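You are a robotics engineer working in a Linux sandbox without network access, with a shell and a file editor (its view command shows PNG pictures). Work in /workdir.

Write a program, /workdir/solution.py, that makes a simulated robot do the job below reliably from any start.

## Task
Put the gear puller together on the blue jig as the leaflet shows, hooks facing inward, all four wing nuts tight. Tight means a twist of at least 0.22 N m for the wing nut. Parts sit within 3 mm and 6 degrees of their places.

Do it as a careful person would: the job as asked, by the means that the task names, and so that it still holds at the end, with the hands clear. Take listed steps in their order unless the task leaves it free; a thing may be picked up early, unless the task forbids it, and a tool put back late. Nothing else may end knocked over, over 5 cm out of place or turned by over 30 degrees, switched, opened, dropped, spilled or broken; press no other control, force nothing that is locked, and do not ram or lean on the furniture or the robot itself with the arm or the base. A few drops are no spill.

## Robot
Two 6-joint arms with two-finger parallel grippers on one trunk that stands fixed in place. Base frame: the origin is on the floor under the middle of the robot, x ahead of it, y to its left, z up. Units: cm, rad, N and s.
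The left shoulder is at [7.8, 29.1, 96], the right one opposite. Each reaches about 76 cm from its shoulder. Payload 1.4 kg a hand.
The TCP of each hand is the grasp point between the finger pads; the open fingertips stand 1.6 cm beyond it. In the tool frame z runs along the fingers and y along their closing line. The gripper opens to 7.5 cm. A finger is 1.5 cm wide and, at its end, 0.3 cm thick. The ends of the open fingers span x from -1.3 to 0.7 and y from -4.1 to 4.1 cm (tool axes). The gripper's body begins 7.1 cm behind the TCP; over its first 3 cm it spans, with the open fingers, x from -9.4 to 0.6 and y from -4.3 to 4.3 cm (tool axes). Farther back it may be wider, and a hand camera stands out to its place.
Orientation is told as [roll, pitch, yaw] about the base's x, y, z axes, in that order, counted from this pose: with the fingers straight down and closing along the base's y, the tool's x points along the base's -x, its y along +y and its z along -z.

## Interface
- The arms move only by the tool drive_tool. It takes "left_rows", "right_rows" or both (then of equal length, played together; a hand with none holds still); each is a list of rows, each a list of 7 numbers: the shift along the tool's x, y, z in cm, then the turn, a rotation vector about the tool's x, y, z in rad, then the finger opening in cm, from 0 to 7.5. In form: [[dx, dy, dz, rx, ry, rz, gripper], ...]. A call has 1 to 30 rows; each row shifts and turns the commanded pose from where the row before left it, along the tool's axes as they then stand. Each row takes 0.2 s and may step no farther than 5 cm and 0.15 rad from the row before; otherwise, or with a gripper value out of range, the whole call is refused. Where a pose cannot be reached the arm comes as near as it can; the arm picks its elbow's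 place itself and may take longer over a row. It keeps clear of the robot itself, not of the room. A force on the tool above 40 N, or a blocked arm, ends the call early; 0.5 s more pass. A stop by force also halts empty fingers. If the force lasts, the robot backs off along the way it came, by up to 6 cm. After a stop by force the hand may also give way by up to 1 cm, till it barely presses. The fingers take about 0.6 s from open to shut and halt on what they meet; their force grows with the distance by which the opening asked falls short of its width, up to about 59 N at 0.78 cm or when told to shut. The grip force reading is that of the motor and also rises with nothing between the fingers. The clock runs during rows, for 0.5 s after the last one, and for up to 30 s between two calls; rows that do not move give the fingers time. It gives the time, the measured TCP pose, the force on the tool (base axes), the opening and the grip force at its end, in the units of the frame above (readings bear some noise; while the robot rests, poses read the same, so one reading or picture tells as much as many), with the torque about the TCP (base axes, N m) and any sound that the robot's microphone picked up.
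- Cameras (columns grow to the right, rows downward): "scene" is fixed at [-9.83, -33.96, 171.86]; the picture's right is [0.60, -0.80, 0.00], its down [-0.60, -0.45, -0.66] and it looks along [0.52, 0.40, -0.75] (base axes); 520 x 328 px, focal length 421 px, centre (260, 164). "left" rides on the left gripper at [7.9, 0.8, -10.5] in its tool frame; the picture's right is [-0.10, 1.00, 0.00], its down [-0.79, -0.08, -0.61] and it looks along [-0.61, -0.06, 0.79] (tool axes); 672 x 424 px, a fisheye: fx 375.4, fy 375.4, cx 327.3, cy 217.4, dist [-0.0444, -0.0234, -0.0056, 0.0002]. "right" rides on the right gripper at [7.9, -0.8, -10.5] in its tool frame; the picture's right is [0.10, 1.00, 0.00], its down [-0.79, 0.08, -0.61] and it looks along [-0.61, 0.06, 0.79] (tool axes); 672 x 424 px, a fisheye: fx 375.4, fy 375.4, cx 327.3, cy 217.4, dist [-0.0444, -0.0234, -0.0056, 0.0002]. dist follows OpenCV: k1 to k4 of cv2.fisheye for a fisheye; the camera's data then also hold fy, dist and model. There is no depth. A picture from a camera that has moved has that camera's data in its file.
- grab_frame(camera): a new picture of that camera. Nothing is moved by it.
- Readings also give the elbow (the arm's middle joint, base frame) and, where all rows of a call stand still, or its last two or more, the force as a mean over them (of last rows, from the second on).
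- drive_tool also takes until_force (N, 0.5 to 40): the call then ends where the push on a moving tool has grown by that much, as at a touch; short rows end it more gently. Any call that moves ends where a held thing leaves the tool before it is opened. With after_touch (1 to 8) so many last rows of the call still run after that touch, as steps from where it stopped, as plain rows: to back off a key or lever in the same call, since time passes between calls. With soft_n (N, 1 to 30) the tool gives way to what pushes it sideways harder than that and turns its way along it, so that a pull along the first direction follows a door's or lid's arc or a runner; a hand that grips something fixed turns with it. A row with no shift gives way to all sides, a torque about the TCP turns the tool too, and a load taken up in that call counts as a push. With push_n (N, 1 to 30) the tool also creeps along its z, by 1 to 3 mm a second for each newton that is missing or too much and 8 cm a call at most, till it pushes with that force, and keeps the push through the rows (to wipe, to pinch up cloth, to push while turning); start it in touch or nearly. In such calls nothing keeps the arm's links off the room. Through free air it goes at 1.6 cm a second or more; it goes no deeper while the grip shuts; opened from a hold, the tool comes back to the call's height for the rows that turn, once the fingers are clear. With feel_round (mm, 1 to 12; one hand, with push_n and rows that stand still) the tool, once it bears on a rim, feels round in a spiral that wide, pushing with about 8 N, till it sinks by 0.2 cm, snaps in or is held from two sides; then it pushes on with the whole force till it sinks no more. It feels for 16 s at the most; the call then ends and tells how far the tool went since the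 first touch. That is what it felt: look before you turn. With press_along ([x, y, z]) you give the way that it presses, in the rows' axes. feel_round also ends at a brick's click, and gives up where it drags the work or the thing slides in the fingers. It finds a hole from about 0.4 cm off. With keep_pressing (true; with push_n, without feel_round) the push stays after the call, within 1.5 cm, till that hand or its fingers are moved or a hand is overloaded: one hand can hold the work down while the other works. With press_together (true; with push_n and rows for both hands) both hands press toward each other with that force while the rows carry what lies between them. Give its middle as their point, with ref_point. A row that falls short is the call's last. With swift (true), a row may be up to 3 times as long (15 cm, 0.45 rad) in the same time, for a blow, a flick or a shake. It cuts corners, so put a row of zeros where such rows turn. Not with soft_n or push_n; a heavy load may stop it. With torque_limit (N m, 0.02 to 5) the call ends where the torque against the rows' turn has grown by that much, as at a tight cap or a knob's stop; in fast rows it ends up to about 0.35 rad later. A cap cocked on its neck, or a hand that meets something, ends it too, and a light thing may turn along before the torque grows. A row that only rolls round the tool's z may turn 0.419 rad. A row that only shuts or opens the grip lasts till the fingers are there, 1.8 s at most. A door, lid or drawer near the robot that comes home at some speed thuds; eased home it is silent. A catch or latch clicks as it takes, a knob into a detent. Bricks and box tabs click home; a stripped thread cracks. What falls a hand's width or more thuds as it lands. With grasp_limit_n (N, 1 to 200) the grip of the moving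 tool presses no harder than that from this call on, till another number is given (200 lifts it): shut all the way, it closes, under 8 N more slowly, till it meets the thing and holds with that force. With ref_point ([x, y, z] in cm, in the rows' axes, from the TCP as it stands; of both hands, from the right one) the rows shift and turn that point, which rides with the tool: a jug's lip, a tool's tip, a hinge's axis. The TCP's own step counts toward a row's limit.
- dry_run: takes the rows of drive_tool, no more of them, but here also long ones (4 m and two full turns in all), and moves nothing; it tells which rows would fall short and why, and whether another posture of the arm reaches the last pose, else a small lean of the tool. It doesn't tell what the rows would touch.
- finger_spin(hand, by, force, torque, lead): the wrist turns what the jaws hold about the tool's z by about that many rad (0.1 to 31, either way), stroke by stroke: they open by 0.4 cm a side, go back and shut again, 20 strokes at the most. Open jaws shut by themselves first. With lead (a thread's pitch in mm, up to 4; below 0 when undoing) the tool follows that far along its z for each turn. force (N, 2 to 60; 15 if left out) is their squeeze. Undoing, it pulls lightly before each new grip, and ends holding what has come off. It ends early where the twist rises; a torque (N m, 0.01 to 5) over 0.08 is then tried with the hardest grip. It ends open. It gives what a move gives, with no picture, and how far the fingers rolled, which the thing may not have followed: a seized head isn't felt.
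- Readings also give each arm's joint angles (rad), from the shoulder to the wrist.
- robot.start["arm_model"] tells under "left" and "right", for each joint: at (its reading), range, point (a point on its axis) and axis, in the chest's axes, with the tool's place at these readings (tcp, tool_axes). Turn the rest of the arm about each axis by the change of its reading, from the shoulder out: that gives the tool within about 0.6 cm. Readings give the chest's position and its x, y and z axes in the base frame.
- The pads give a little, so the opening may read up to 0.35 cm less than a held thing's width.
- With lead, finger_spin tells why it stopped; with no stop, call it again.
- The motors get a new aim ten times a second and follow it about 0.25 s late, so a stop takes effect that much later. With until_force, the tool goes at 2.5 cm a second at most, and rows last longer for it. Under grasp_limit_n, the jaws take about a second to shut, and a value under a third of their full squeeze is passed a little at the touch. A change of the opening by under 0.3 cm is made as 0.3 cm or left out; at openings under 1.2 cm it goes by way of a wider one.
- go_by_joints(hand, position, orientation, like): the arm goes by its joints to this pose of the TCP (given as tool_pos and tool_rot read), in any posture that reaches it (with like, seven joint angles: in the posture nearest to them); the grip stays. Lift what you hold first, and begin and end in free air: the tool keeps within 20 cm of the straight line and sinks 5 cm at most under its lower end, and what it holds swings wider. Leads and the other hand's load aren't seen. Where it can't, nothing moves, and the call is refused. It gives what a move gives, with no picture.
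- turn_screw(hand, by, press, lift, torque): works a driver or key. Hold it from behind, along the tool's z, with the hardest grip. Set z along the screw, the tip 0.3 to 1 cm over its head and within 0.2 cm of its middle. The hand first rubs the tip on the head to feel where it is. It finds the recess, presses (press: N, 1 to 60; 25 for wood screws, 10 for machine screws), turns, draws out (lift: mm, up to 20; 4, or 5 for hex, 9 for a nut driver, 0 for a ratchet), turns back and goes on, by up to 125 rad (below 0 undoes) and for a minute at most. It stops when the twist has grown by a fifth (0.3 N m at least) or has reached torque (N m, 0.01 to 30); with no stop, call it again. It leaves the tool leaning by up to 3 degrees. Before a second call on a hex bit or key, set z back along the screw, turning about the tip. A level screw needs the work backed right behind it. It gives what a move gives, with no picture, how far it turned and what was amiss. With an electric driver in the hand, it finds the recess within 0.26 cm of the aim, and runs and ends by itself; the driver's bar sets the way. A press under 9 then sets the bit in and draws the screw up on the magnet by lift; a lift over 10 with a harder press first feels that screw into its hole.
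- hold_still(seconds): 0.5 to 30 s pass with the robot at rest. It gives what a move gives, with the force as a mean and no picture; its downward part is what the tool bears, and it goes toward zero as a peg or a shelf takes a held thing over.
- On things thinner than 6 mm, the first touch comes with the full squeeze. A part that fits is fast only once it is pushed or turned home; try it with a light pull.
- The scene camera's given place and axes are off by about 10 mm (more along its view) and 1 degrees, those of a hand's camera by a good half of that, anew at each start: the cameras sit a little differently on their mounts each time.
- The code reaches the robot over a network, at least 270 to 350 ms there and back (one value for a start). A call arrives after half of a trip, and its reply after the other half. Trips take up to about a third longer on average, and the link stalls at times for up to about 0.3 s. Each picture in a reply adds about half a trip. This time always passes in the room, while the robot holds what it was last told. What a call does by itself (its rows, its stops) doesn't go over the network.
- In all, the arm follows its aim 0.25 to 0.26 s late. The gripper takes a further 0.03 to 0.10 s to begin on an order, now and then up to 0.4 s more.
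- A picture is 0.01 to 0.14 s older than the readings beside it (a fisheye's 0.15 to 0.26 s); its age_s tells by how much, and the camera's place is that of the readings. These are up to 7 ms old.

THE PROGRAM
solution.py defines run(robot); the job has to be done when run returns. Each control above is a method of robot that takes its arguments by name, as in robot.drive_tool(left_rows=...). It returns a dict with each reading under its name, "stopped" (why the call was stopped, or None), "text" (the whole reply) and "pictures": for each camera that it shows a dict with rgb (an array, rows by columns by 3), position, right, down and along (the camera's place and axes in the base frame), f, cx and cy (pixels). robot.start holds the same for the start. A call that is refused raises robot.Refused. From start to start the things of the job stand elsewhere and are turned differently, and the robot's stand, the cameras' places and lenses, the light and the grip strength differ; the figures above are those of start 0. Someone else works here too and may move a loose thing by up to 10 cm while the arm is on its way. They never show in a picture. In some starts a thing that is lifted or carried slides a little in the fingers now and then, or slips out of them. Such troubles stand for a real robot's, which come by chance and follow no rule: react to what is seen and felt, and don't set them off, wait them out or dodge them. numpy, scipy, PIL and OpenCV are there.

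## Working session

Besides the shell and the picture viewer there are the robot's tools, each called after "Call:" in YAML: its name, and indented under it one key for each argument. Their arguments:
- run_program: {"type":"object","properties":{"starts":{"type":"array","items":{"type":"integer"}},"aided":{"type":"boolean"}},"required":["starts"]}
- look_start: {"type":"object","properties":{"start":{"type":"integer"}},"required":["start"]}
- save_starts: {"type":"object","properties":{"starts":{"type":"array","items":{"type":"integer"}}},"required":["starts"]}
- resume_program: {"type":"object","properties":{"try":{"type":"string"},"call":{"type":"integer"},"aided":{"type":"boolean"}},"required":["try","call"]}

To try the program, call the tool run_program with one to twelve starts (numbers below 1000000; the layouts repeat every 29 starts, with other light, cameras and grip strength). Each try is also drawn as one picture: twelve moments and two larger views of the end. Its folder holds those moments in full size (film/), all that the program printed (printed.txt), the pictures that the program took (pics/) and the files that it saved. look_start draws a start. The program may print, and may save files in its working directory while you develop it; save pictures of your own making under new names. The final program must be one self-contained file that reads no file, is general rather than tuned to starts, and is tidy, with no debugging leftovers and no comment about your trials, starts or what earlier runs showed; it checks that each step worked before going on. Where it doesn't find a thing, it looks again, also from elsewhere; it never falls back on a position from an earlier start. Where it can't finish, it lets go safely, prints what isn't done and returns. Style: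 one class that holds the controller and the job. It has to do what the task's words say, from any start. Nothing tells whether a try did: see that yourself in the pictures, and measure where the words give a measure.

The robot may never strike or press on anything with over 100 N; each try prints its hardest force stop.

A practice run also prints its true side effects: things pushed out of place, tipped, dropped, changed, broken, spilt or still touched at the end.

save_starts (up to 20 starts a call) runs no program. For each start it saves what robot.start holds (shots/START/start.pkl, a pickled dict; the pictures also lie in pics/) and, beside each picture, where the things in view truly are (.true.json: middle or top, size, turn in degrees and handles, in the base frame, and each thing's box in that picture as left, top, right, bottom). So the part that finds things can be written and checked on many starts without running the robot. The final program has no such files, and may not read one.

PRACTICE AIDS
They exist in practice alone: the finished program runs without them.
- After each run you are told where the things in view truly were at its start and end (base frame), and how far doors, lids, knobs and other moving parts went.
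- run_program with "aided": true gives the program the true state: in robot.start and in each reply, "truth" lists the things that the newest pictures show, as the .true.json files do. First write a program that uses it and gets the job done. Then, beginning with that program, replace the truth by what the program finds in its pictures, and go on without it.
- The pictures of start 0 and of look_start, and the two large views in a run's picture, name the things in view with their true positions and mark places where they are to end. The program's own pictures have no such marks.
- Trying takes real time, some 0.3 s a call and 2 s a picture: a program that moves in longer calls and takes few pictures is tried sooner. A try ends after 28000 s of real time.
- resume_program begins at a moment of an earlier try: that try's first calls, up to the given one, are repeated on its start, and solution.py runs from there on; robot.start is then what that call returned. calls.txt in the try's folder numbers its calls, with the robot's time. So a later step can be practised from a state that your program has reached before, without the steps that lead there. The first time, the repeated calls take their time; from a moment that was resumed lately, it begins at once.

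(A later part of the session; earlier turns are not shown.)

```bash
cd /workdir; cat src/a_geom.py src/b_shapes.py src/c_arm.py
```

```text
"""Assembles the gear puller on its jig.  Lengths are in cm, angles in rad."""
from contextlib import suppress
from functools import cache, reduce
from itertools import compress, product, takewhile
from types import SimpleNamespace

import cv2
import numpy as np
from scipy import ndimage
from scipy.spatial import cKDTree
from scipy.spatial.transform import Rotation

X, Y, Z = np.eye(3)


class Item(SimpleNamespace):
    """A plain record."""
    __eq__, __ne__, __hash__ = object.__eq__, object.__ne__, object.__hash__


# ---------------------------------------------------------------- frames

def turn(vector):
    """Rotation matrix of a rotation vector."""
    return cv2.Rodrigues(np.asarray(vector, float))[0]


def rotvec(matrix):
    return Rotation.from_matrix(matrix).as_rotvec()


def frame(place=(0, 0, 0), axes=np.eye(3)):
    pose = np.eye(4)
    pose[:3, :3], pose[:3, 3] = axes, place
    return pose


def level(x, y, z, yaw=0.0):
    return frame((x, y, z), turn(Z * yaw))


def inverse(pose):
    return frame(-pose[:3, :3].T @ pose[:3, 3], pose[:3, :3].T)


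def carry(pose, points):
    """Points given in a frame, in the axes that the frame is given in; for many frames, the points of each."""
    if pose.ndim > 2:
        return points @ np.swapaxes(pose[..., :3, :3], -1, -2) + pose[..., None, :3, 3]
    return np.asarray(points, float) @ pose[:3, :3].T + pose[:3, 3]


def nudge(step):
    return frame(step[:3], turn(step[3:]))


def gap(start, end):
    """Shift and turn that lead from one pose to another, in the first one's axes."""
    relative = inverse(start) @ end
    return np.r_[relative[:3, 3], rotvec(relative[:3, :3])]


def heading(pose):
    return np.arctan2(pose[1, 0], pose[0, 0])


def wrap(angle, period=2 * np.pi):
    return (angle + period / 2) % period - period / 2


def unit(vectors):
    return vectors / (np.linalg.norm(vectors, axis=-1, keepdims=True) + 1e-12)


# ---------------------------------------------------------------- solids

def ring(radius, x=0.0, y=0.0, corners=28, start=0.0):
    angles = start + np.arange(corners) * 2 * np.pi / corners
    return np.c_[x + radius * np.cos(angles), y + radius * np.sin(angles)]


def hexagon(across_flats, x=0.0, y=0.0):
    """A hexagon with two of its flats facing along x."""
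    return ring(across_flats / np.sqrt(3), x, y, 6, np.pi / 6)


def rounded(length, width, radius=0.0, x=0.0, y=0.0):
    """A rectangle with round corners."""
    points = []
    for k, (sx, sy) in enumerate([(1, 1), (-1, 1), (-1, -1), (1, -1)]):
        for a in (k + np.linspace(0, 1, 7 if radius else 1)) * np.pi / 2:
            point = (x + sx * (length / 2 - radius) + radius * np.cos(a),
                     y + sy * (width / 2 - radius) + radius * np.sin(a))
            if not points or np.hypot(*np.subtract(point, points[-1])) > 1e-6:
                points.append(point)
    return np.array(points[:-1] if np.allclose(points[0], points[-1]) else points)


def prism(outline, low, high, holes=(), pose=np.eye(4), step=0.2, foot=True, top=True, taper=1.0):
    """An extruded outline: points along its edges, each with the two faces that meet there."""
    edges = []
    corners = carry(pose, np.vstack([np.c_[outline, np.full(len(outline), low)], np.c_[outline * taper, np.full(len(outline), high)]]))
    for loop, outward, scale in [(outline, 1, taper)] + [(hole, -1, 1.0) for hole in holes]:
        under = np.c_[loop, np.full(len(loop), low)]
        over = np.c_[np.multiply(loop, scale), np.full(len(loop), high)]
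        along, rising = np.roll(under, -1, 0) - under, over - under
        walls = unit(np.cross(along, rising)) * np.sign(np.cross(under, along)[:, 2].sum()) * outward
        for corner, side, up, wall, before in zip(under, along, rising, walls, np.roll(walls, 1, 0)):
            edges.append((corner + up, side * scale, wall, Z, top))
            edges.append((corner, side, wall, -Z, foot))
            edges.append((corner, up, wall, before, wall @ before < 0.75))
    rows = []
    for start, side, one, other, sharp in edges:
        length = np.linalg.norm(side)
        count = max(1, round(length / step))
        for t in (np.arange(count) + 0.5) / count:
            rows.append(np.r_[carry(pose, start + t * side), pose[:3, :3] @ side / length,
                              pose[:3, :3] @ one, pose[:3, :3] @ other, sharp, length / count])
    outline = np.multiply(outline, min(taper, 1))
    corner, far = outline.min(0), outline.max(0)
    inside = np.zeros(np.ceil((far - corner)[::-1] * 25).astype(int) + 1, np.uint8)
    cv2.fillPoly(inside, [np.round((np.asarray(loop) - corner) * 25).astype(np.int32) for loop in [outline, *holes]], 1)
    inside = cv2.erode(inside, np.ones((3, 3), np.uint8), borderValue=0)
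    cells = (np.argwhere(inside[::7, ::7])[:, ::-1] * 7 / 25 + corner)[:400 if inside.size < 60000 else 0]
    faces = carry(pose, np.c_[np.tile(cells, (2, 1)), np.repeat([low, high], len(cells))])
    return Item(edges=np.array(rows), faces=faces, corners=corners, into=inverse(pose), inside=inside.astype(bool),
                low=np.r_[corner, low + 0.03], high=np.r_[far, high - 0.03])


def placed(part, pose):
    """A prism that is moved to a pose."""
    ways = (part.edges[:, 3:12].reshape(-1, 3) @ pose[:3, :3].T).reshape(-1, 9)
    return Item(**dict(vars(part), edges=np.c_[carry(pose, part.edges[:, :3]), ways, part.edges[:, 12:]], faces=carry(pose, part.faces),
                       corners=carry(pose, part.corners), into=part.into @ inverse(pose)))


def thin(points, spacing):
    return points[np.unique(np.floor(points / spacing + 0.37), axis=0, return_index=True)[1]]


def solid(*prisms):
    edges = np.vstack([part.edges for part in prisms])
    balls = [(*part.corners.mean(0), np.linalg.norm(part.corners - part.corners.mean(0), axis=1).max()) for part in prisms]
    return Item(prisms=prisms, balls=np.array(balls), points=edges[:, :3], along=edges[:, 3:6], one=edges[:, 6:9], other=edges[:, 9:12],
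                sharp=edges[:, 12] > 0, length=edges[:, 13], radius=np.linalg.norm(edges[:, :3], axis=1).max(),
                cloud=thin(np.vstack([edges[:, :3], *[part.faces for part in prisms]]), 0.15))


def hidden(points, eye, things):
    """Which points lie behind or inside one of the things, given as (solid, pose)."""
    covered = np.zeros(len(points), bool)
    if not len(points):
        return covered
    middle = points.mean(0)
    sight, size = unit(eye - middle), np.linalg.norm(points - middle, axis=1).max()
    for shape, pose in things:
        apart = np.linalg.norm(np.cross(carry(pose, shape.balls[:, :3]) - middle, sight), axis=1)
        back = inverse(pose)
        for part in compress(shape.prisms, apart < shape.balls[:, 3] + size):
            into = part.into @ back
            start = carry(into, points)
            way = carry(into, eye) - start
            way[np.abs(way) < 1e-9] = 1e-9
            a, b = (part.low - start) / way, (part.high - start) / way
            enter, leave = np.maximum(np.minimum(a, b).max(1), 0), np.minimum(np.maximum(a, b).min(1), 1)
            k = np.flatnonzero((enter < leave) & ~covered)
            if len(k):
                t = enter[k, None] + (leave - enter)[k, None] * np.linspace(0.02, 0.98, 8)
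                cell = np.round((start[k, None, :2] + t[..., None] * way[k, None, :2] - part.low[:2]) * 25).astype(int)
                covered[k] = part.inside[cell[..., 1], cell[..., 0]].any(1)
    return covered


# ---------------------------------------------------------------- pictures

def project(lens, points):
    """Pixels of points given in the camera's axes."""
    x, y, z = np.moveaxis(points, -1, 0)
    r = np.hypot(x, y) + 1e-9
    angle = np.minimum(np.arctan2(r, z), 1.35)
    scale = lens.f * angle * np.polyval([*lens.dist[::-1], 1], angle ** 2) / r
    return np.stack([lens.cx + scale * x, lens.cy + scale * y], -1)


def rays(lens, pixels):
    """Unit directions, in the camera's axes, of pixels."""
    flat = (np.asarray(pixels, float) - (lens.cx, lens.cy)) / lens.f
    r = np.linalg.norm(flat, axis=-1, keepdims=True) + 1e-9
    angles = np.linspace(0, 1.35, 400)
    angle = np.interp(r, angles * np.polyval(np.r_[lens.dist[::-1], 1], angles ** 2), angles)
    return np.concatenate([flat / r * np.sin(angle), np.cos(angle)], -1)


def pixels_of(view, points):
    return project(view.lens, carry(inverse(view.pose), points))


def ground(view, pixels, height):
    """Where the rays of pixels meet a level plane."""
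    way = rays(view.lens, pixels) @ view.pose[:3, :3].T
    return view.pose[:3, 3] + way * ((height - view.pose[2, 3]) / np.minimum(way[..., 2:], -1e-3))


def sample(image, pixels, mode=cv2.INTER_LINEAR):
    """Values of an image at any array of pixels; zero outside it."""
    flat = pixels.reshape(-1, 2).astype(np.float32)
    padded = np.zeros((-(-max(len(flat), 1) // 1024) * 1024, 2), np.float32)
    padded[:len(flat)] = flat
    values = cv2.remap(image, padded.reshape(-1, 1024, 2), None, mode)
    return values.reshape(-1, *image.shape[2:])[:len(flat)].reshape(pixels.shape[:-1] + image.shape[2:])


def colours(view):
    return cv2.GaussianBlur(view.rgb.astype(np.float32), (0, 0), 0.7) * view.white


def make_view(picture, pose):
    """A picture with its lens, its pose and the layers that edges are sought in."""
    lens = Item(f=picture['f'], cx=picture['cx'], cy=picture['cy'], dist=np.array(picture['dist']))
    view = Item(lens=lens, pose=pose, rgb=picture['rgb'], white=np.float32(1))
    red, green, blue = np.moveaxis(colours(view), -1, 0)
    grey = (red + green + blue) / 3
    layers = np.dstack([grey, cv2.GaussianBlur(red - blue, (0, 0), 0.6), cv2.GaussianBlur(green - (red + blue) / 2, (0, 0), 0.6)])
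    view.layers, view.usable = np.int16(32 * layers), np.zeros(grey.shape, np.uint8)
    view.usable[4:-4, 4:-4] = 1
    rows, columns = np.indices(grey.shape)
    view.usable[np.hypot(columns - lens.cx, rows - lens.cy) > 0.93 * lens.f] = 0
    return view


def outline(view, shape, pose, others=()):
    """Which of a shape's edge points show in a view."""
    eye = view.pose[:3, 3]
    sight = carry(inverse(pose), eye) - shape.points
    one, other = np.sum(sight * shape.one, 1) > 0, np.sum(sight * shape.other, 1) > 0
    k = np.flatnonzero((one != other) | (one & shape.sharp))
    k = k[sample(view.usable, pixels_of(view, carry(pose, shape.points[k])), cv2.INTER_NEAREST) > 0]
    return k[~hidden(carry(pose, shape.points[k]), eye, [(shape, pose), *others])]


def paint(mask, view, corners, value, border=0):
    """Paints the picture of a convex body, widened by a border of pixels."""
    corners = np.vstack([corners, (corners[:, None] + corners[::len(corners) // 9 + 1]).reshape(-1, 3) / 2])
    hull = cv2.convexHull(np.round(pixels_of(view, corners)).astype(np.int32))
    cv2.fillPoly(mask, [hull], value)
    cv2.polylines(mask, [hull], True, value, 2 * border + 1)


def across(view, points, along):
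    """Pixels of edge points, the normals there, and how many pixels a cm of edge covers."""
    at = pixels_of(view, points)
    tangent = (pixels_of(view, points + 0.01 * along) - at) * 100
    scale = np.linalg.norm(tangent, axis=-1)
    return at, np.stack([tangent[..., 1], -tangent[..., 0]], -1) / (scale[..., None] + 1e-9), scale


def contrast(view, at, normals, offsets):
    """Edge strength, from 0 to 1, at offsets along the normals."""
    places = at[..., None, :] + normals[..., None, :] * offsets[:, None]
    ahead, behind = (sample(view.layers, places + side * normals[..., None, :]) / np.float32(32) for side in (0.8, -0.8))
    change = np.linalg.norm(ahead - behind, axis=-1)
    return change / (change + 5 + 0.05 * (ahead[..., 0] + behind[..., 0])), change


def edge_offsets(view, points, along, reach):
    """Seeks the picture's edge across each edge point: pixels, normals, pixels per cm, offsets and strengths."""
    at, normals, scale = across(view, points, along)
    offsets = np.arange(-reach - 0.5, reach + 0.6, 0.5)
    strength, change = contrast(view, at, normals, offsets)
    peaks = (change[:, 1:-1] >= change[:, :-2]) & (change[:, 1:-1] > change[:, 2:])
    merit = peaks * strength[:, 1:-1] * np.exp(-0.5 * (offsets[1:-1] / reach) ** 2)
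    k, best = np.arange(len(at)), merit.argmax(1) + 1
    before, top, after = change[k, best - 1], change[k, best], change[k, best + 1]
    found = offsets[best] + 0.25 * np.clip((before - after) / np.minimum(before - 2 * top + after, -1e-6), -1, 1)
    return at, normals, scale, found, (merit.max(1) > 0) * strength[k, best]


def settle(views, shape, pose, pivot, spread, others=(), reaches=(6, 4, 3, 2.5, 2.5)):
    """Moves a shape about a pivot frame till its edges lie on those of the pictures.

    spread tells how far the start may be off along and about the pivot's axes.  Gives the pose,
    how uncertain it is, and the share of the edges that the pictures confirm.
    """
    spread, offset, moved = np.maximum(spread, 1e-6), inverse(pivot) @ pose, pivot
    steps = [np.eye(4)] + [nudge(step) for step in np.eye(6) * 1e-3]
    for number, reach in enumerate(reaches):
        if number % 2 == 0:
            visible = [(view, k) for view in views if len(k := outline(view, shape, moved @ offset, others)) >= 8]
        if not visible:
            return Item(pose=pose, match=0.0)
        columns = []
        for view, k in visible:
            points = np.array([carry(moved @ step @ offset, shape.points[k]) for step in steps])
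            at, normals, scale, found, strength = edge_offsets(view, points[0], shape.along[k] @ (moved @ offset)[:3, :3].T, reach)
            slope = np.sum((pixels_of(view, points[1:]) - at) * normals, 2).T * 1e3 * spread
            columns.append((slope, found, strength, shape.length[k] * scale))
        slope, found, strength, span = map(np.concatenate, zip(*columns))
        prior, step = gap(pivot, moved) / spread, np.zeros(6)
        for width in (reach, 0.5 * reach, 0.3 * reach):
            weight = strength ** 2 * np.minimum(span, 6) / 4 / (1 + ((found - slope @ step) / width) ** 2) ** 2 / len(visible) ** 0.5
            normal = (slope.T * weight) @ slope + np.eye(6)
            step = np.linalg.solve(normal, (slope.T * weight) @ found - prior)
        moved = moved @ nudge(step * spread)
    confirmed = np.clip(strength * 2.5 - 0.4, 0, 1) * np.exp(-0.5 * (found - slope @ step) ** 2)
    return Item(pose=moved @ offset, match=float(confirmed @ span / span.sum()), doubt=np.linalg.inv(normal) * np.outer(spread, spread))


def slide(view, shape, pose, reach, others=(), count=1):
    """The shifts of a shape across the line of sight, up to reach pixels, that suit the picture best."""
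    k = outline(view, shape, pose, others)
    if len(k) < 8:
        return []
    k = k[np.unique(np.linspace(0, len(k) - 1, 220).astype(int))]
    points = carry(pose, shape.points[k])
    at, normals, scale = across(view, points, shape.along[k] @ pose[:3, :3].T)
    span = np.minimum(shape.length[k] * scale, 6)
< truncated lines 317-521 >
...cost=cost + abs(lean) / 8)
            for *centre, cost in centres for yaw in yaws for lean in leans]


# Of each kind of part: its shape, the ways that it rests, how far it may lean at rest, from what lean it falls upright,
# the turns that leave it alike, its mass in kg, its centre of mass, and where it is gripped and how far the fingers reach below that.
KINDS = {
    'bolt': Item(shape=bolt_shape(), count=4, rests=[STANDING, turn(Y * 1.69)], sway=0.1, topple=0.37, alike=spins(6),
                 mass=0.033, middle=(0, 0, 1.6), depths=(0.95, 0.48),
                 pinches=pinches([(0, 0, 2.5, 0), (0, 0, 3.2, 0.5)], range(0, 360, 15), 1.0) + pinches([(0, 0, 2, -8)], (90, 270), 4.1, (83, -83))),
    'link': Item(shape=solid(prism(rounded(9.4, 2.4, 1.2), 0, 0.5, [ring(0.53, 3.5), ring(0.53, -3.5)])),
                 count=4, rests=[STANDING], sway=0.08, topple=0, alike=spins(2), mass=0.08, middle=(0, 0, 0.25), depths=(0.45, 0.21),
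                 pinches=pinches([(0, 0, 0.25, 0), (0.7, 0, 0.25, 0.6), (-0.7, 0, 0.25, 0.6)], (0, 180), 2.4)),
    'washer': Item(shape=solid(prism(ring(1.1), 0, 0.22, [ring(0.56)], step=0.15)),
                   count=4, rests=[STANDING], sway=0.3, topple=0, alike=spins(24), mass=0.005, middle=(0, 0, 0.1), depths=(0.5, 0.28, 0.08),
                   pinches=pinches([(0, 0, 0.11, 0)], range(0, 360, 15), 2.2)),
    'nut': Item(shape=nut_shape(), count=4, rests=[STANDING, turn(X * 2.13)], sway=0.2, topple=0.77, alike=spins(2),
                mass=0.03, middle=(0, 0, 0.75), depths=(0.5, 0.3),
                pinches=pinches([(0, 0, 0.65, 0)], (0, 180), 1.88) + pinches([(0, 0, 0.65, 0.5)], (20, 160, 200, 340), 1.88)
                + pinches([(0, 0, 0.65, 1.5)], (40, 140, 220, 320), 1.88) + pinches([(0, 0, 1.6, 2.5)], (90, 270), 4.28)
                + pinches([(1.7, 0, 1.7, 8), (-1.7, 0, 1.7, 8)], (0, 180), 0.35)),
    'jaw': Item(shape=jaw_shape(), count=2, rests=[STANDING, FLIP[:3, :3]], sway=0.1, topple=0, alike=spins(1),
                mass=0.28, middle=(0, -4.8, 0), depths=(0.46, 0.28, 0.15),
                pinches=pinches([(0.17, y, 0, 0.4 * abs(y + 4.6)) for y in (-4.6, -3.7, -5.6, -6.6, -7.6)], (90, 270), 1.75)
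                + pinches([(0, 0.05, 0, 9)], (90, 270), 2.59) + pinches([(0.16, 2, 0, 12)], (84, 264), 1.95)
                + pinches([(0.17, -4.6, 0, 7)], (90, 270), 1.94, (11, -11)) + pinches([(-1.85, -12.85, 0, 15)], (-6.6, 173.4), 0.85)),
    'yoke': Item(shape=yoke_shape(), count=1, rests=[STANDING], sway=0.3, topple=0, alike=[np.eye(4), FLIP],
                 mass=0.5, middle=(0, -1.2, 0), depths=(0.95, 0.55, 0.3),
                 pinches=pinches([(0, -3.5, 0, 0), (0, -4.5, 0, 1.5), (0, 3.3, 0, 3)], (90, 270), 1.31, range(-40, 41, 8))),
}


def seats():
    """The leaflet's steps in order, far side first: what goes where on the jig, and how far above that it first touches."""
    bars = [(np.add(one, other) / 2, np.arctan2(*np.subtract(one, other)[::-1])) for one, other in (POCKETS[:2], POCKETS[2:])]
    steps = [('bolt', level(x, y, 0.56), 0.61) for x, y in POCKETS]
    steps += [('link', level(*middle, 1.19, yaw), 3.35) for middle, yaw in bars]
    steps += [('yoke', level(0, POCKETS[1][1], 2.3), 2.8)]
    steps += [('jaw', level(*POCKETS[0], 2.31), 2.8), ('jaw', level(*POCKETS[3], 2.31) @ FLIP, 2.8)]
    steps += [('link', level(*middle, 2.9, yaw), 1.65) for middle, yaw in bars]
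    steps += [('washer', level(x, y, 3.4), 1.15) for x, y in POCKETS]
    steps += [('nut', level(x, y, 3.62), 0.92) for x, y in POCKETS]
    return [Item(kind=kind, pose=pose, drop=drop, part=None, tight=False) for kind, pose, drop in steps]


# ---------------------------------------------------------------- the hand

TIP, FRONT = 1.55, 0.58
FINGER = np.array([(-6.4, -10.5, 2.55), (-4.5, -9.7, 2.15), (-3.0, -5.0, 1.65), (-1.0, -2.45, 0.98), (TIP, -0.48, 0.33)])  # z, back, thickness
LENS = np.array([7.9, 0, -10.5])
DOWN = np.diag([-1.0, 1.0, -1.0])


def hand_gap(points, width, opening):
    """How far points, in the tool's axes, lie from the hand while its fingers move between two openings."""
    x, y, z = points[..., 0], np.abs(points[..., 1]), points[..., 2]
    back, thick = np.interp(z, FINGER[:, 0], FINGER[:, 1]), np.interp(z, FINGER[:, 0], FINGER[:, 2])
    slant = np.where((z < -3) & (z > -4.5), 0.3, 0.7)
    fingers = reduce(np.maximum, [x - FRONT, (back - x) * slant, width / 2 - y, (y - opening / 2 - thick) * 0.95, z - TIP, -7 - z])
    body = reduce(np.maximum, [x - 1.0, -10.6 - x, y - np.maximum(5.2, opening / 2 + 2.6), z + 6.3, -11 - z])
    return np.minimum(np.minimum(fingers, body), np.linalg.norm(points - LENS, axis=-1) - 2.3)


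def finger_corners(opening, side):
    """The four corners of each cross-section of a finger."""
    return np.array([[(x, side * (opening / 2 + y), z) for x in (FRONT, back) for y in (0, thick)] for z, back, thick in FINGER])


# Points on the hand and wrist: place, the radius to keep clear round it, and how it moves with the opening.
HAND = np.array([(*corner, 0.3 * (corner[2] < 0), side / 2) for side in (1, -1) for corner in finger_corners(0, side).reshape(-1, 3)]
                + [(*corner, 0.3, 0) for corner in product((1.0, -4.8, -10.6), (-5.2, 0, 5.2), (-6.3, -10.5))]
                + [(*LENS, 2.6, 0), (4, 0, -12, 1.8, 0)] + [(-4.4, 0, z, 4.8, 0) for z in (-13, -17, -21)])


def hand_points(tools, opening):
    return carry(tools, HAND[:, :3] + np.multiply.outer(opening, HAND[:, 4])[..., None] * Y)


@cache
def grips_of(kind):
    """All ways to hold a kind of part: the tool's poses in the part's axes, the widths and the costs."""
    kind, found = KINDS[kind], []
    cloud, zs = thin(kind.shape.cloud, 0.25), np.linspace(-2, TIP, 143)
    pad = np.vstack([np.c_[np.interp(zs, FINGER[:, 0], FINGER[:, 1]), 0 * zs, zs], np.c_[0 * zs + FRONT, 0 * zs, zs],
                     np.linspace((FINGER[-1, 1], 0, TIP), (FRONT, 0, TIP), 40)])
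    for rest, pinch, tilt, (rank, depth) in product(kind.rests, kind.pinches, np.radians(range(-45, 56, 5)), enumerate(kind.depths)):
        line, axes = pinch.pose[:3, 1], turn(-Y * tilt) @ DOWN
        if abs(rest[2] @ line) > (0.15 if kind.topple else 0.7):
            continue
        along = unit(np.cross(line, rest[2]))
        points = pad @ axes.T
        level_there = points[:, 2].min() + depth
        chord = points[points[:, 2] < level_there, 0]
        tool = frame(pinch.pose[:3, 3], np.c_[along, line, np.cross(along, line)]) @ frame((-(chord.min() + chord.max()) / 2, 0, -level_there), axes)
        if hand_gap(carry(inverse(tool), cloud), pinch.width + 0.35, pinch.width + 0.35).min() > -0.02:
            found.append((tool, pinch.width, pinch.cost + 0.8 * rank))
    tools, widths, costs = map(np.array, zip(*found))
    return Item(tools=tools, widths=widths, costs=costs)


def over_ground(kind, axes):
    """Which grips keep the hand above the level ground that a part, turned so, rests on."""
    grips = grips_of(kind)
    tools = frame(-Z * (KINDS[kind].shape.cloud @ axes[2]).min(), axes) @ grips.tools
    return ((hand_points(tools, grips.widths + 1)[..., 2] - HAND[:, 3]).min(1) > 0) & (tools[:, 2, 2] < -0.55)


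FINGER_SHAPE = solid(
    prism(np.vstack([FINGER[:, [2, 0]] + (0.04, 0.03), (-0.04, TIP + 0.03), (-0.04, -6.4)]), -0.5, FRONT + 0.04,
          pose=frame(axes=np.array([Y, Z, X]).T)),
    prism(np.vstack([FINGER[:, [1, 0]], (FRONT, TIP), (FRONT, -6.4)]), -0.35, 0.06, pose=UPRIGHT))


def middle_of(part):
    return carry(part.pose, KINDS[part.kind].middle)


def fingers_in(view):
    return [(FINGER_SHAPE, view.tool @ frame(Y * side * view.opening / 2, np.diag([1, side, 1]))) for side in (1, -1)]


def likeness(kind, pose, other):
    """By how far two poses of a part differ, but for turns that leave it alike."""
    points = KINDS[kind].shape.cloud[::25]
    return min(np.linalg.norm(carry(pose @ alike, points) - carry(other, points), axis=1).max() for alike in KINDS[kind].alike)


# ---------------------------------------------------------------- the arms

JOINTS = [0, 1, 3, 4, 5, 6]
HOME = np.array([0, 0, 1, 1, 1, 0]) * np.pi / 2
PARKED = np.array([-0.8, 0.0, 1.7, 1.25, 1.57, 0])
TAUT = 0.46                                             # the elbow's reading under which a stretched arm no longer follows
FRICTION = np.array([8, 30, 20, 21, 22, 17]) * 1e-3     # by how much a link trails its aim
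PLAY = np.array([2.7, 1.6, 0.6, 1.4, 2.7, 1.2]) * 1e-3  # by how much a link trails its motor
SCATTER = np.array([2.5, 5, 7, 4, 3.5, 3]) * 1e-3       # how uncertain a joint's small step is
PLINTH = np.array([(0, 0, 82.9), (17.4, 44, 3.6)])      # the middle and the half sizes of the room kept round the robot's plate
HULL = np.vstack([finger_corners(4, 1).reshape(-1, 3), finger_corners(4, -1).reshape(-1, 3),
                  list(product((0, -4.4, -8.6), (-5.6, 5.6), (-4.8, -8))), list(product((7.6, 9), (-1.2, 1.2), (-11.2, -12.6)))])
STIFFNESS = np.array([80, 80, 80, 10, 10, 10.0])        # N m per rad
DOUBT = np.r_[[0.04] * 6, [0.5] * 3, [0.01] * 3, [0.2] * 3, [0.01] * 3]   # joint zeros, camera mount, arm's foot


def picture_pose(picture):
    u, _, v = np.linalg.svd(np.array([picture['right'], picture['down'], picture['along']]).T)
    return frame(picture['position'], u @ v)


def tool_frame(place, angles):
    return frame(place, Rotation.from_euler('xyz', angles).as_matrix() @ DOWN)


def adjoint(pose):
    """Carries a small shift and turn from a frame's own axes into those that it is given in."""
    axes = pose[:3, :3]
    return np.block([[axes, np.cross(pose[:3, 3], axes.T).T], [np.zeros((3, 3)), axes]])


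def make_arm(name, start):
    """An arm's links as they stand with the upper arm up and the fingers down."""
    model = start['arm_model'][name]
    chest = np.round(start['chest position'], 1)
    pose, points, axes = np.eye(4), [], []
    for joint, home in zip(JOINTS, HOME):
        point, axis = np.array(model['point'][joint]) + chest, unit(np.array(model['axis'][joint]))
        points.append(carry(pose, point))
        axes.append(pose[:3, :3] @ axis)
        pose = pose @ frame(point) @ frame(axes=turn(axis * (home - model['at'][joint]))) @ frame(-point)
    points, tcp = np.array(points), carry(pose, np.array(model['tcp']) + chest)
    wrist = np.array([points[3, 0], points[0, 1], points[4, 2]])
    steps = np.diff([points[0], points[1], points[2], points[3], wrist, tcp], axis=0) * (1, 0, 1)
    tool = tool_frame(start[name + '_tool_pos'], start[name + '_tool_rot'])
    return Item(name=name, foot=points[0], steps=steps, signs=np.round(np.sum(axes * np.array([Z, Y, Y, Y, X, Z]), 1)),
                limits=np.array(model['range'])[JOINTS], mount=inverse(tool) @ picture_pose(start['pictures'][name]),
                error=np.zeros(18), aim=None, grip=7.5, sag=np.array([0, -4, -5, 0, 0, 0]) * 1e-3, friction=FRICTION.copy(), held=None,
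                white=None)


def forward(arm, joints, true=True):
    """The tool's pose at joint readings, truly or as the robot reckons it; with the joints' places and axes."""
    pose = frame(arm.foot) @ nudge(arm.error[12:] * true)
    angles = (joints + arm.error[:6] * true - HOME) * arm.signs
    points, axes = [], []
    for axis, angle, sign, step in zip((Z, Y, Y, Y, X, Z), angles, arm.signs, [*arm.steps[:4], np.zeros(3), arm.steps[4]]):
        points.append(pose[:3, 3])
        axes.append(pose[:3, :3] @ axis * sign)
        spin = turn(axis * angle)
        pose = pose @ frame(spin @ step, spin)
    return pose @ frame(axes=DOWN), np.array(points), np.array(axes)


def tool_at(arm, joints):
    return forward(arm, joints)[0]


def jacobian(arm, joints, point=None):
    """How a point on the tool moves and the tool turns with each joint, in the base's axes."""
    pose, points, axes = forward(arm, joints)
    return np.vstack([np.cross(axes, (pose[:3, 3] if point is None else point) - points).T, axes.T])


def reckoned(arm, joints):
    """The tool's poses, as the robot reckons them, at many joint readings."""
    angles = (joints - HOME) * arm.signs
    pitches = np.cumsum(angles[:, :4] * (0, 1, 1, 1), 1)
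    reach = np.exp(1j * pitches) @ (arm.steps[:4, 2] + 1j * arm.steps[:4, 0])
    axes = (Rotation.from_euler('ZYX', np.c_[angles[:, 0], pitches[:, 3], angles[:, 4]]) * Rotation.from_rotvec(angles[:, 5:] * Z)).as_matrix()
    poses = np.tile(np.eye(4), (len(joints), 1, 1))
    poses[:, :3, :3] = axes @ DOWN
    poses[:, :3, 3] = arm.foot + np.c_[reach.imag * np.cos(angles[:, 0]), reach.imag * np.sin(angles[:, 0]), reach.real] + axes @ arm.steps[4]
    return poses


def body_gap(arm, joints):
    """How far the hand stays outside the room that the robot keeps round its own plate and the arm's foot."""
    points = carry(reckoned(arm, joints), HULL)
    plate = np.max(np.abs(points - PLINTH[0]) - PLINTH[1], -1)
    foot = np.maximum(np.linalg.norm((points - arm.foot)[..., :2], axis=-1) - 7, points[..., 2] - 101)
    return np.minimum(plate, foot).min(-1)


def postures(arm, poses, margin):
    """The joint readings that put the tool truly at each of many poses; not a number where one is out of reach."""
    local = inverse(frame(arm.foot) @ nudge(arm.error[12:])) @ poses
    axes = local[..., :3, :3] * np.diag(DOWN)
    wrist = local[..., :3, 3] - axes @ arm.steps[4]
    yaw = np.arctan2(wrist[..., 1], wrist[..., 0])
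    flat = (axes[..., 0, :] + 1j * axes[..., 1, :]) * np.exp(-1j * yaw)[..., None]
    pitch = np.arctan2(flat[..., 2].real, axes[..., 2, 2])
    lean, roll = -np.arcsin(np.clip(flat[..., 2].imag, -1, 1)), np.arctan2(flat[..., 0].imag, flat[..., 1].imag)
    base, upper, lower, hand = arm.steps[:4, 2] + 1j * arm.steps[:4, 0]
    reach = wrist[..., 2] + 1j * np.hypot(wrist[..., 0], wrist[..., 1]) - hand * np.exp(1j * pitch) - base
    bend = np.arccos(np.clip((abs(reach) ** 2 - abs(upper) ** 2 - abs(lower) ** 2) / (2 * abs(upper * lower)), -1, 1))
    shoulder = np.angle(reach) - np.angle(abs(upper) + abs(lower) * np.exp(1j * bend)) - np.angle(upper)
    elbow = bend - np.angle(lower) + np.angle(upper)
    joints = np.stack([yaw, shoulder, elbow, pitch - shoulder - elbow, lean, roll], -1) * arm.signs + HOME - arm.error[:6]
    within = np.all((joints > arm.limits[:, 0] + margin) & (joints < arm.limits[:, 1] - margin), -1) & (joints[..., 2] > TAUT + margin)
    return np.where(within[..., None], joints, np.nan)


def solve(arm, pose, margin=0.07):
    joints = postures(arm, pose, margin)
    return None if np.isnan(joints[0]) or pose[0, 3] < 38 and body_gap(arm, joints[None])[0] < 12 * margin - 0.7 else joints


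def forward_of(tool):
    """The level direction in which the hand's camera looks."""
    return unit(np.cross(tool[:3, 1], Z))


def hand_pose(place, yaw, tilt=0.0, lean=0.0):
    """A tool pose: tilt swings the fingers forward about their closing line, lean swings them to the left."""
    return frame(place, turn(Z * yaw) @ turn(X * lean) @ turn(-Y * tilt) @ DOWN)
```

```bash
cd /workdir; sed -n 312,430p src/a_geom.py; sed -n 1,100p src/b_shapes.py
```

```text
        return []
    k = k[np.unique(np.linspace(0, len(k) - 1, 220).astype(int))]
    points = carry(pose, shape.points[k])
    at, normals, scale = across(view, points, shape.along[k] @ pose[:3, :3].T)
    span = np.minimum(shape.length[k] * scale, 6)
    middle = points.mean(0)
    sight = middle - view.pose[:3, 3]
    sideways = unit(np.cross(sight, view.pose[:3, 1]))
    ways = np.array([sideways, unit(np.cross(sight, sideways))]) * np.linalg.norm(sight) / view.lens.f
    flow = np.stack([pixels_of(view, points + way) - at for way in ways])
    steps = np.arange(-reach, reach + 0.1, 1.5)
    grid = np.stack(np.meshgrid(steps, steps, indexing='ij'), -1)
    strength = contrast(view, at + np.einsum('abk,knc->abnc', grid, flow), normals, np.zeros(1))[0][..., 0]
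    score = strength @ span / span.sum()
    tops = np.argwhere(score == ndimage.maximum_filter(score, 5))
    tops = tops[np.argsort(-score[tuple(tops.T)])[:count]]
    return [frame(grid[a, b] @ ways) for a, b in tops]


def refit(views, shape, pose, pivot, spread, others, reach, turns):
    """The best fit of a lying shape that may be turned, and shifted by up to reach pixels of the first view."""
    fits = [Item(pose=pose, match=0.0)]
    for angle in turns:
        start = level(*pivot, angle) @ frame(-pivot) @ pose
        for shift in slide(views[0], shape, start, reach, others, 2):
            place = ground(views[0], pixels_of(views[0], pivot + shift[:3, 3]), pivot[2])
            fits.append(settle(views, shape, frame(place - pivot) @ start, frame(place), spread, others, (4, 3, 3, 2.5, 2.5)))
    return max(fits, key=lambda fit: fit.match)


# ---------------------------------------------------------------- the table from above

CELL = 0.4
CELLS = np.stack(np.meshgrid(np.arange(10, 95, CELL), np.arange(-95, 105, CELL), indexing='ij'), -1)


def cell_of(points):
    """The index of the cells under points."""
    index = np.round((points[..., :2] - CELLS[0, 0]) / CELL).astype(int)
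    return tuple(np.moveaxis(np.clip(index, 0, np.subtract(CELLS.shape[:2], 1)), -1, 0))


def disc(radius):
    return (np.hypot(*np.ogrid[-int(radius):int(radius) + 1, -int(radius):int(radius) + 1]) <= radius).astype(np.uint8)


def gather(views, verdicts, points, prior=1e-3):
    """The mean of the views' verdicts, which are pairs of pictures of a value and its weight, at points."""
    total, count = 0, prior
    for view, verdict in zip(views, verdicts):
        value, weight = np.moveaxis(sample(verdict, pixels_of(view, points)), -1, 0)
        weight = weight / (1 + (np.linalg.norm(points - view.pose[:3, 3], axis=-1) / 45) ** 6)
        total, count = total + weight * value, count + weight
    return (total / count).astype(np.float32)


def floor_plan(views, height, test):
    """The mean verdict of a colour test on each cell of a level plane."""
    verdicts = (np.dstack([test(colours(view)), view.usable]).astype(np.float32) for view in views)
    return gather(views, verdicts, np.dstack([CELLS, np.broadcast_to(height, CELLS.shape[:2])]))


def inside(pose, size, places=CELLS):
    """Which places lie over or under a level rectangle."""
    return np.all(np.abs((places[..., :2] - pose[:2, 3]) @ pose[:2, :2]) < np.divide(size, 2), -1)


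def best_patch(verdict, size, height):
    """The level pose of the rectangle whose verdict stands out most from that around it, and by how much."""
    options, cells = [], np.moveaxis(np.mgrid[-60:61, -60:61], 0, -1) * CELL
    for yaw in np.radians(range(-24, 25, 2)):
        core, wider = (inside(level(0, 0, 0, yaw), np.add(size, more), cells) for more in (0, 4))
        kernel = core / core.sum() - 0.5 * (wider & ~core) / (wider & ~core).sum()
        score = cv2.filter2D(verdict.astype(np.float32), -1, kernel, borderType=cv2.BORDER_CONSTANT)
        top = np.unravel_index(score.argmax(), score.shape)
        options.append((level(*CELLS[top], height, yaw), score[top] - 0.02 * abs(yaw)))
    return max(options, key=lambda option: option[1])


def best_line(verdict):
    """A level pose on the line, running about along y, over which a verdict adds up to most."""
    options = []
    for yaw in np.radians(np.arange(-12, 12.1, 0.5)):
        sums = np.bincount(np.round(CELLS @ (np.cos(yaw), np.sin(yaw)) / CELL + 100).astype(int).ravel(), verdict.ravel())
        sums = ndimage.gaussian_filter1d(sums, 1)
        options.append((level(0, 0, 0, yaw) @ frame(X * (sums.argmax() - 100) * CELL), sums.max()))
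    return max(options, key=lambda option: option[1])[0]


def tint(rgb):
    """About -0.4 on wood, 0 on steel, 0.7 on the jig's blue and below -1 on the yoke's red."""
    return np.log(rgb + 2) @ np.float32([-1.4, 1, 0.4])


def brightness(rgb):
    return np.log(rgb.mean(-1) + 2)


def paleness(rgb):
    """Higher on the boards' light, yellow wood than on the table."""
    return np.log(rgb + 2) @ np.float32([-0.35, 1.1, -0.6])


def yellowness(rgb):
    """Higher on brass than on wood."""
    return np.log(rgb + 2) @ np.float32([0, 1, -1])


def usual(measure, plain):
    """The median of a measure over the plain pixels round each pixel."""
    middle = np.median(measure[plain]) if plain.any() else measure.mean()
    return middle + cv2.medianBlur(np.uint8(np.clip(128.5 + 160 * (measure - middle) * plain, 0, 255)), 51) / 160 - 0.8


def jig_colour(rgb):
    return np.interp(tint(rgb), (-0.2, -0.1, 0.3, 0.4), (-0.6, 0, 0, 1)) - 0.4 * (rgb.min(-1) > 170)


# ---------------------------------------------------------------- the things of the job

TABLE, BOARD, PLATE = 74.0, 74.9, 75.0
PITCH = 0.15
OVER_WINGS = 3.1        # by how much the fingers rise to pass over a nut's wings
TIGHT = 0.3             # the twist, in N m, from which a nut counts as tight with a margin
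NOTCH = np.pi / 12      # the step in which a nut's turns are planned
FARTHER = (0, 0, 0.25, -0.25, 0.12, -0.12, 0)   # from try to try, the shift of an aim along the camera's sight, where it is least sure
DETOUR = 3.0            # what it costs to put a part down on the way, in the units that plans are weighed in
JIG_SIZE, BOARD_SIZE = (21.17, 28.95), (31, 24)
POCKETS = [(7.8, 0.12), (4.0, 6.0), (-4.0, 6.0), (-7.8, 0.12)]
ALONG_Y = frame(axes=turn(-X * np.pi / 2))
UPRIGHT = frame(axes=turn(X * np.pi / 2))
STANDING = np.eye(3)
FLIP = frame(axes=turn(Y * np.pi))


def bulk(part):
    """A prism that only hides things."""
    part.edges = part.edges[:0]
    return part


def jig_shape():
    """The jig, from the middle of its plate's top: y runs from the hooks' end to the yoke's."""
    parts = [prism(rounded(*JIG_SIZE, 0.8), -0.9, 0, step=0.6)]
    for x, y in POCKETS:
        parts += [prism(ring(1.405, x, y), 0, 1.17, [hexagon(1.74, x, y)], step=0.25), bulk(prism(ring(1.2, x, y), 0, 0.55))]
    for side in (1, -1):
        parts.append(prism(rounded(3.98, 1.6, 0, 8 * side, -10), 0, 1.76, step=0.3))
        for k in (1, -1):
            parts.append(prism(ring(0.29, 8 * side + 1.4 * k, -10, 10), 1.76, 2.53))
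            parts.append(prism(ring(0.41, 9.39 * side, 13.3 * k, 12), 0, 0.1, foot=False))
    parts.append(bulk(prism(rounded(8.6, 1.6, 0, 0, -12.6), -0.1, 0)))
    return solid(*parts, *[prism(rounded(1.99, 1.19, 0, 0, y), 0, 1.65, step=0.3) for y in (10, -4)])


def board_shape(strips, height):
    return solid(prism(rounded(*BOARD_SIZE), -0.9, 0, step=0.6),
                 *[prism(rounded(length, width, 0, x, y), 0, height, step=0.3) for length, width, x, y in strips])


BOARDS = {'rack': board_shape([(0.88, 22, x, 0) for x in (7.2, 11.6, -6.2)], 0.78),
          'board': board_shape([(1.7, 1.7, 4, 4.5), (1.7, 1.7, 12.8, 4.4), (1.7, 1.7, 8.4, -5.5)], 1.3)}
SLOTS = [(kind, level(x, y, 0.78)) for kind, x in (('link', 9.4), ('washer', -6.2)) for y in (8.7, 2.9, -2.9, -8.7)]


def board_fit(views, shape, start):
    """Fits a board to views.  What stands on it counts once more, since only that tells which way round it lies."""
    spread = np.array([0.6, 0.6, 0.1, 0.003, 0.003, 0.03])
    fit = settle(views, shape, start, start, spread, (), (9, 7, 5, 4, 3, 2.5))
    fit.match += settle(views, solid(*shape.prisms[1:]), fit.pose, fit.pose, spread / 4, (), (3, 2.5)).match
    return fit


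def bolt_shape():
    return solid(prism(hexagon(1.69), 0, 0.6, step=0.15), prism(ring(0.5, corners=20), 0.6, 2.62, step=0.15),
                 prism(ring(0.5, corners=20), 2.62, 3.97, foot=False, step=0.15))


def nut_shape():
    wing = np.array([(0.95, 0.05), (2.12, 1.3), (2.15, 1.88), (1.9, 2.16), (1.52, 2.09), (0.77, 1.04)])
    return solid(prism(ring(0.94), 0, 1.0, [ring(0.53, corners=20)], step=0.15),
                 *[prism(wing * (side, 1), -0.175, 0.175, pose=UPRIGHT, step=0.15) for side in (1, -1)])


def jaw_shape():
    """A jaw from the middle of its hole: the shank runs along -y and the hook points along -x."""
    edge = [(-2.5, -12.9), (-2.56, -12.55), (-1.05, -12.45), (-0.71, -11.9), (-0.7, -3.15), (-1.3, 0.05), (-0.32, 3.47),
            (-0.08, 3.8), (0.22, 3.9), (0.63, 3.83), (0.97, 3.48), (1.29, 0.05), (1.06, -3.1), (1.05, -12.4), (0.63, -13.29),
            (-0.25, -13.59)]
    return solid(prism(np.array(edge), -0.58, 0.58, [ring(0.545)], step=0.25))


def yoke_shape():
    """The yoke from between its holes: the spindle's tip points along -y."""
    angles = np.linspace(-1.42, 1.42, 12)
    ear = np.vstack([(1.5, -1.58), np.c_[4 + 1.195 * np.cos(angles), 1.195 * np.sin(angles)], (1.5, 1.58)])
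    return solid(*[prism(ear * (side, 1), -0.55, 0.55, [ring(0.535, 4 * side)]) for side in (1, -1)],
                 prism(ring(1.695), -1.82, 1.82, pose=ALONG_Y, taper=0.875),
                 prism(ring(0.655, corners=16), -11.95, 5.25, pose=ALONG_Y, step=0.3),
                 prism(ring(0.0655, corners=16), -12.85, -11.95, pose=ALONG_Y, taper=10),
                 prism(hexagon(1.61), 5.25, 6.95, pose=ALONG_Y))


def spins(count):
    return [level(0, 0, 0, 2 * np.pi * k / count) for k in range(count)]


def pinches(centres, yaws, width, leans=(0,)):
    """Places to grip: a frame whose y is the closing line, the width there and how ill it suits."""
    return [Item(pose=level(*centre, np.radians(yaw)) @ frame(axes=turn(X * np.radians(lean))), width=width, cost=cost + abs(lean) / 8)
            for *centre, cost in centres for yaw in yaws for lean in leans]


# Of each kind of part: its shape, the ways that it rests, how far it may lean at rest, from what lean it falls upright,
# the turns that leave it alike, its mass in kg, its centre of mass, and where it is gripped and how far the fingers reach below that.
KINDS = {
```

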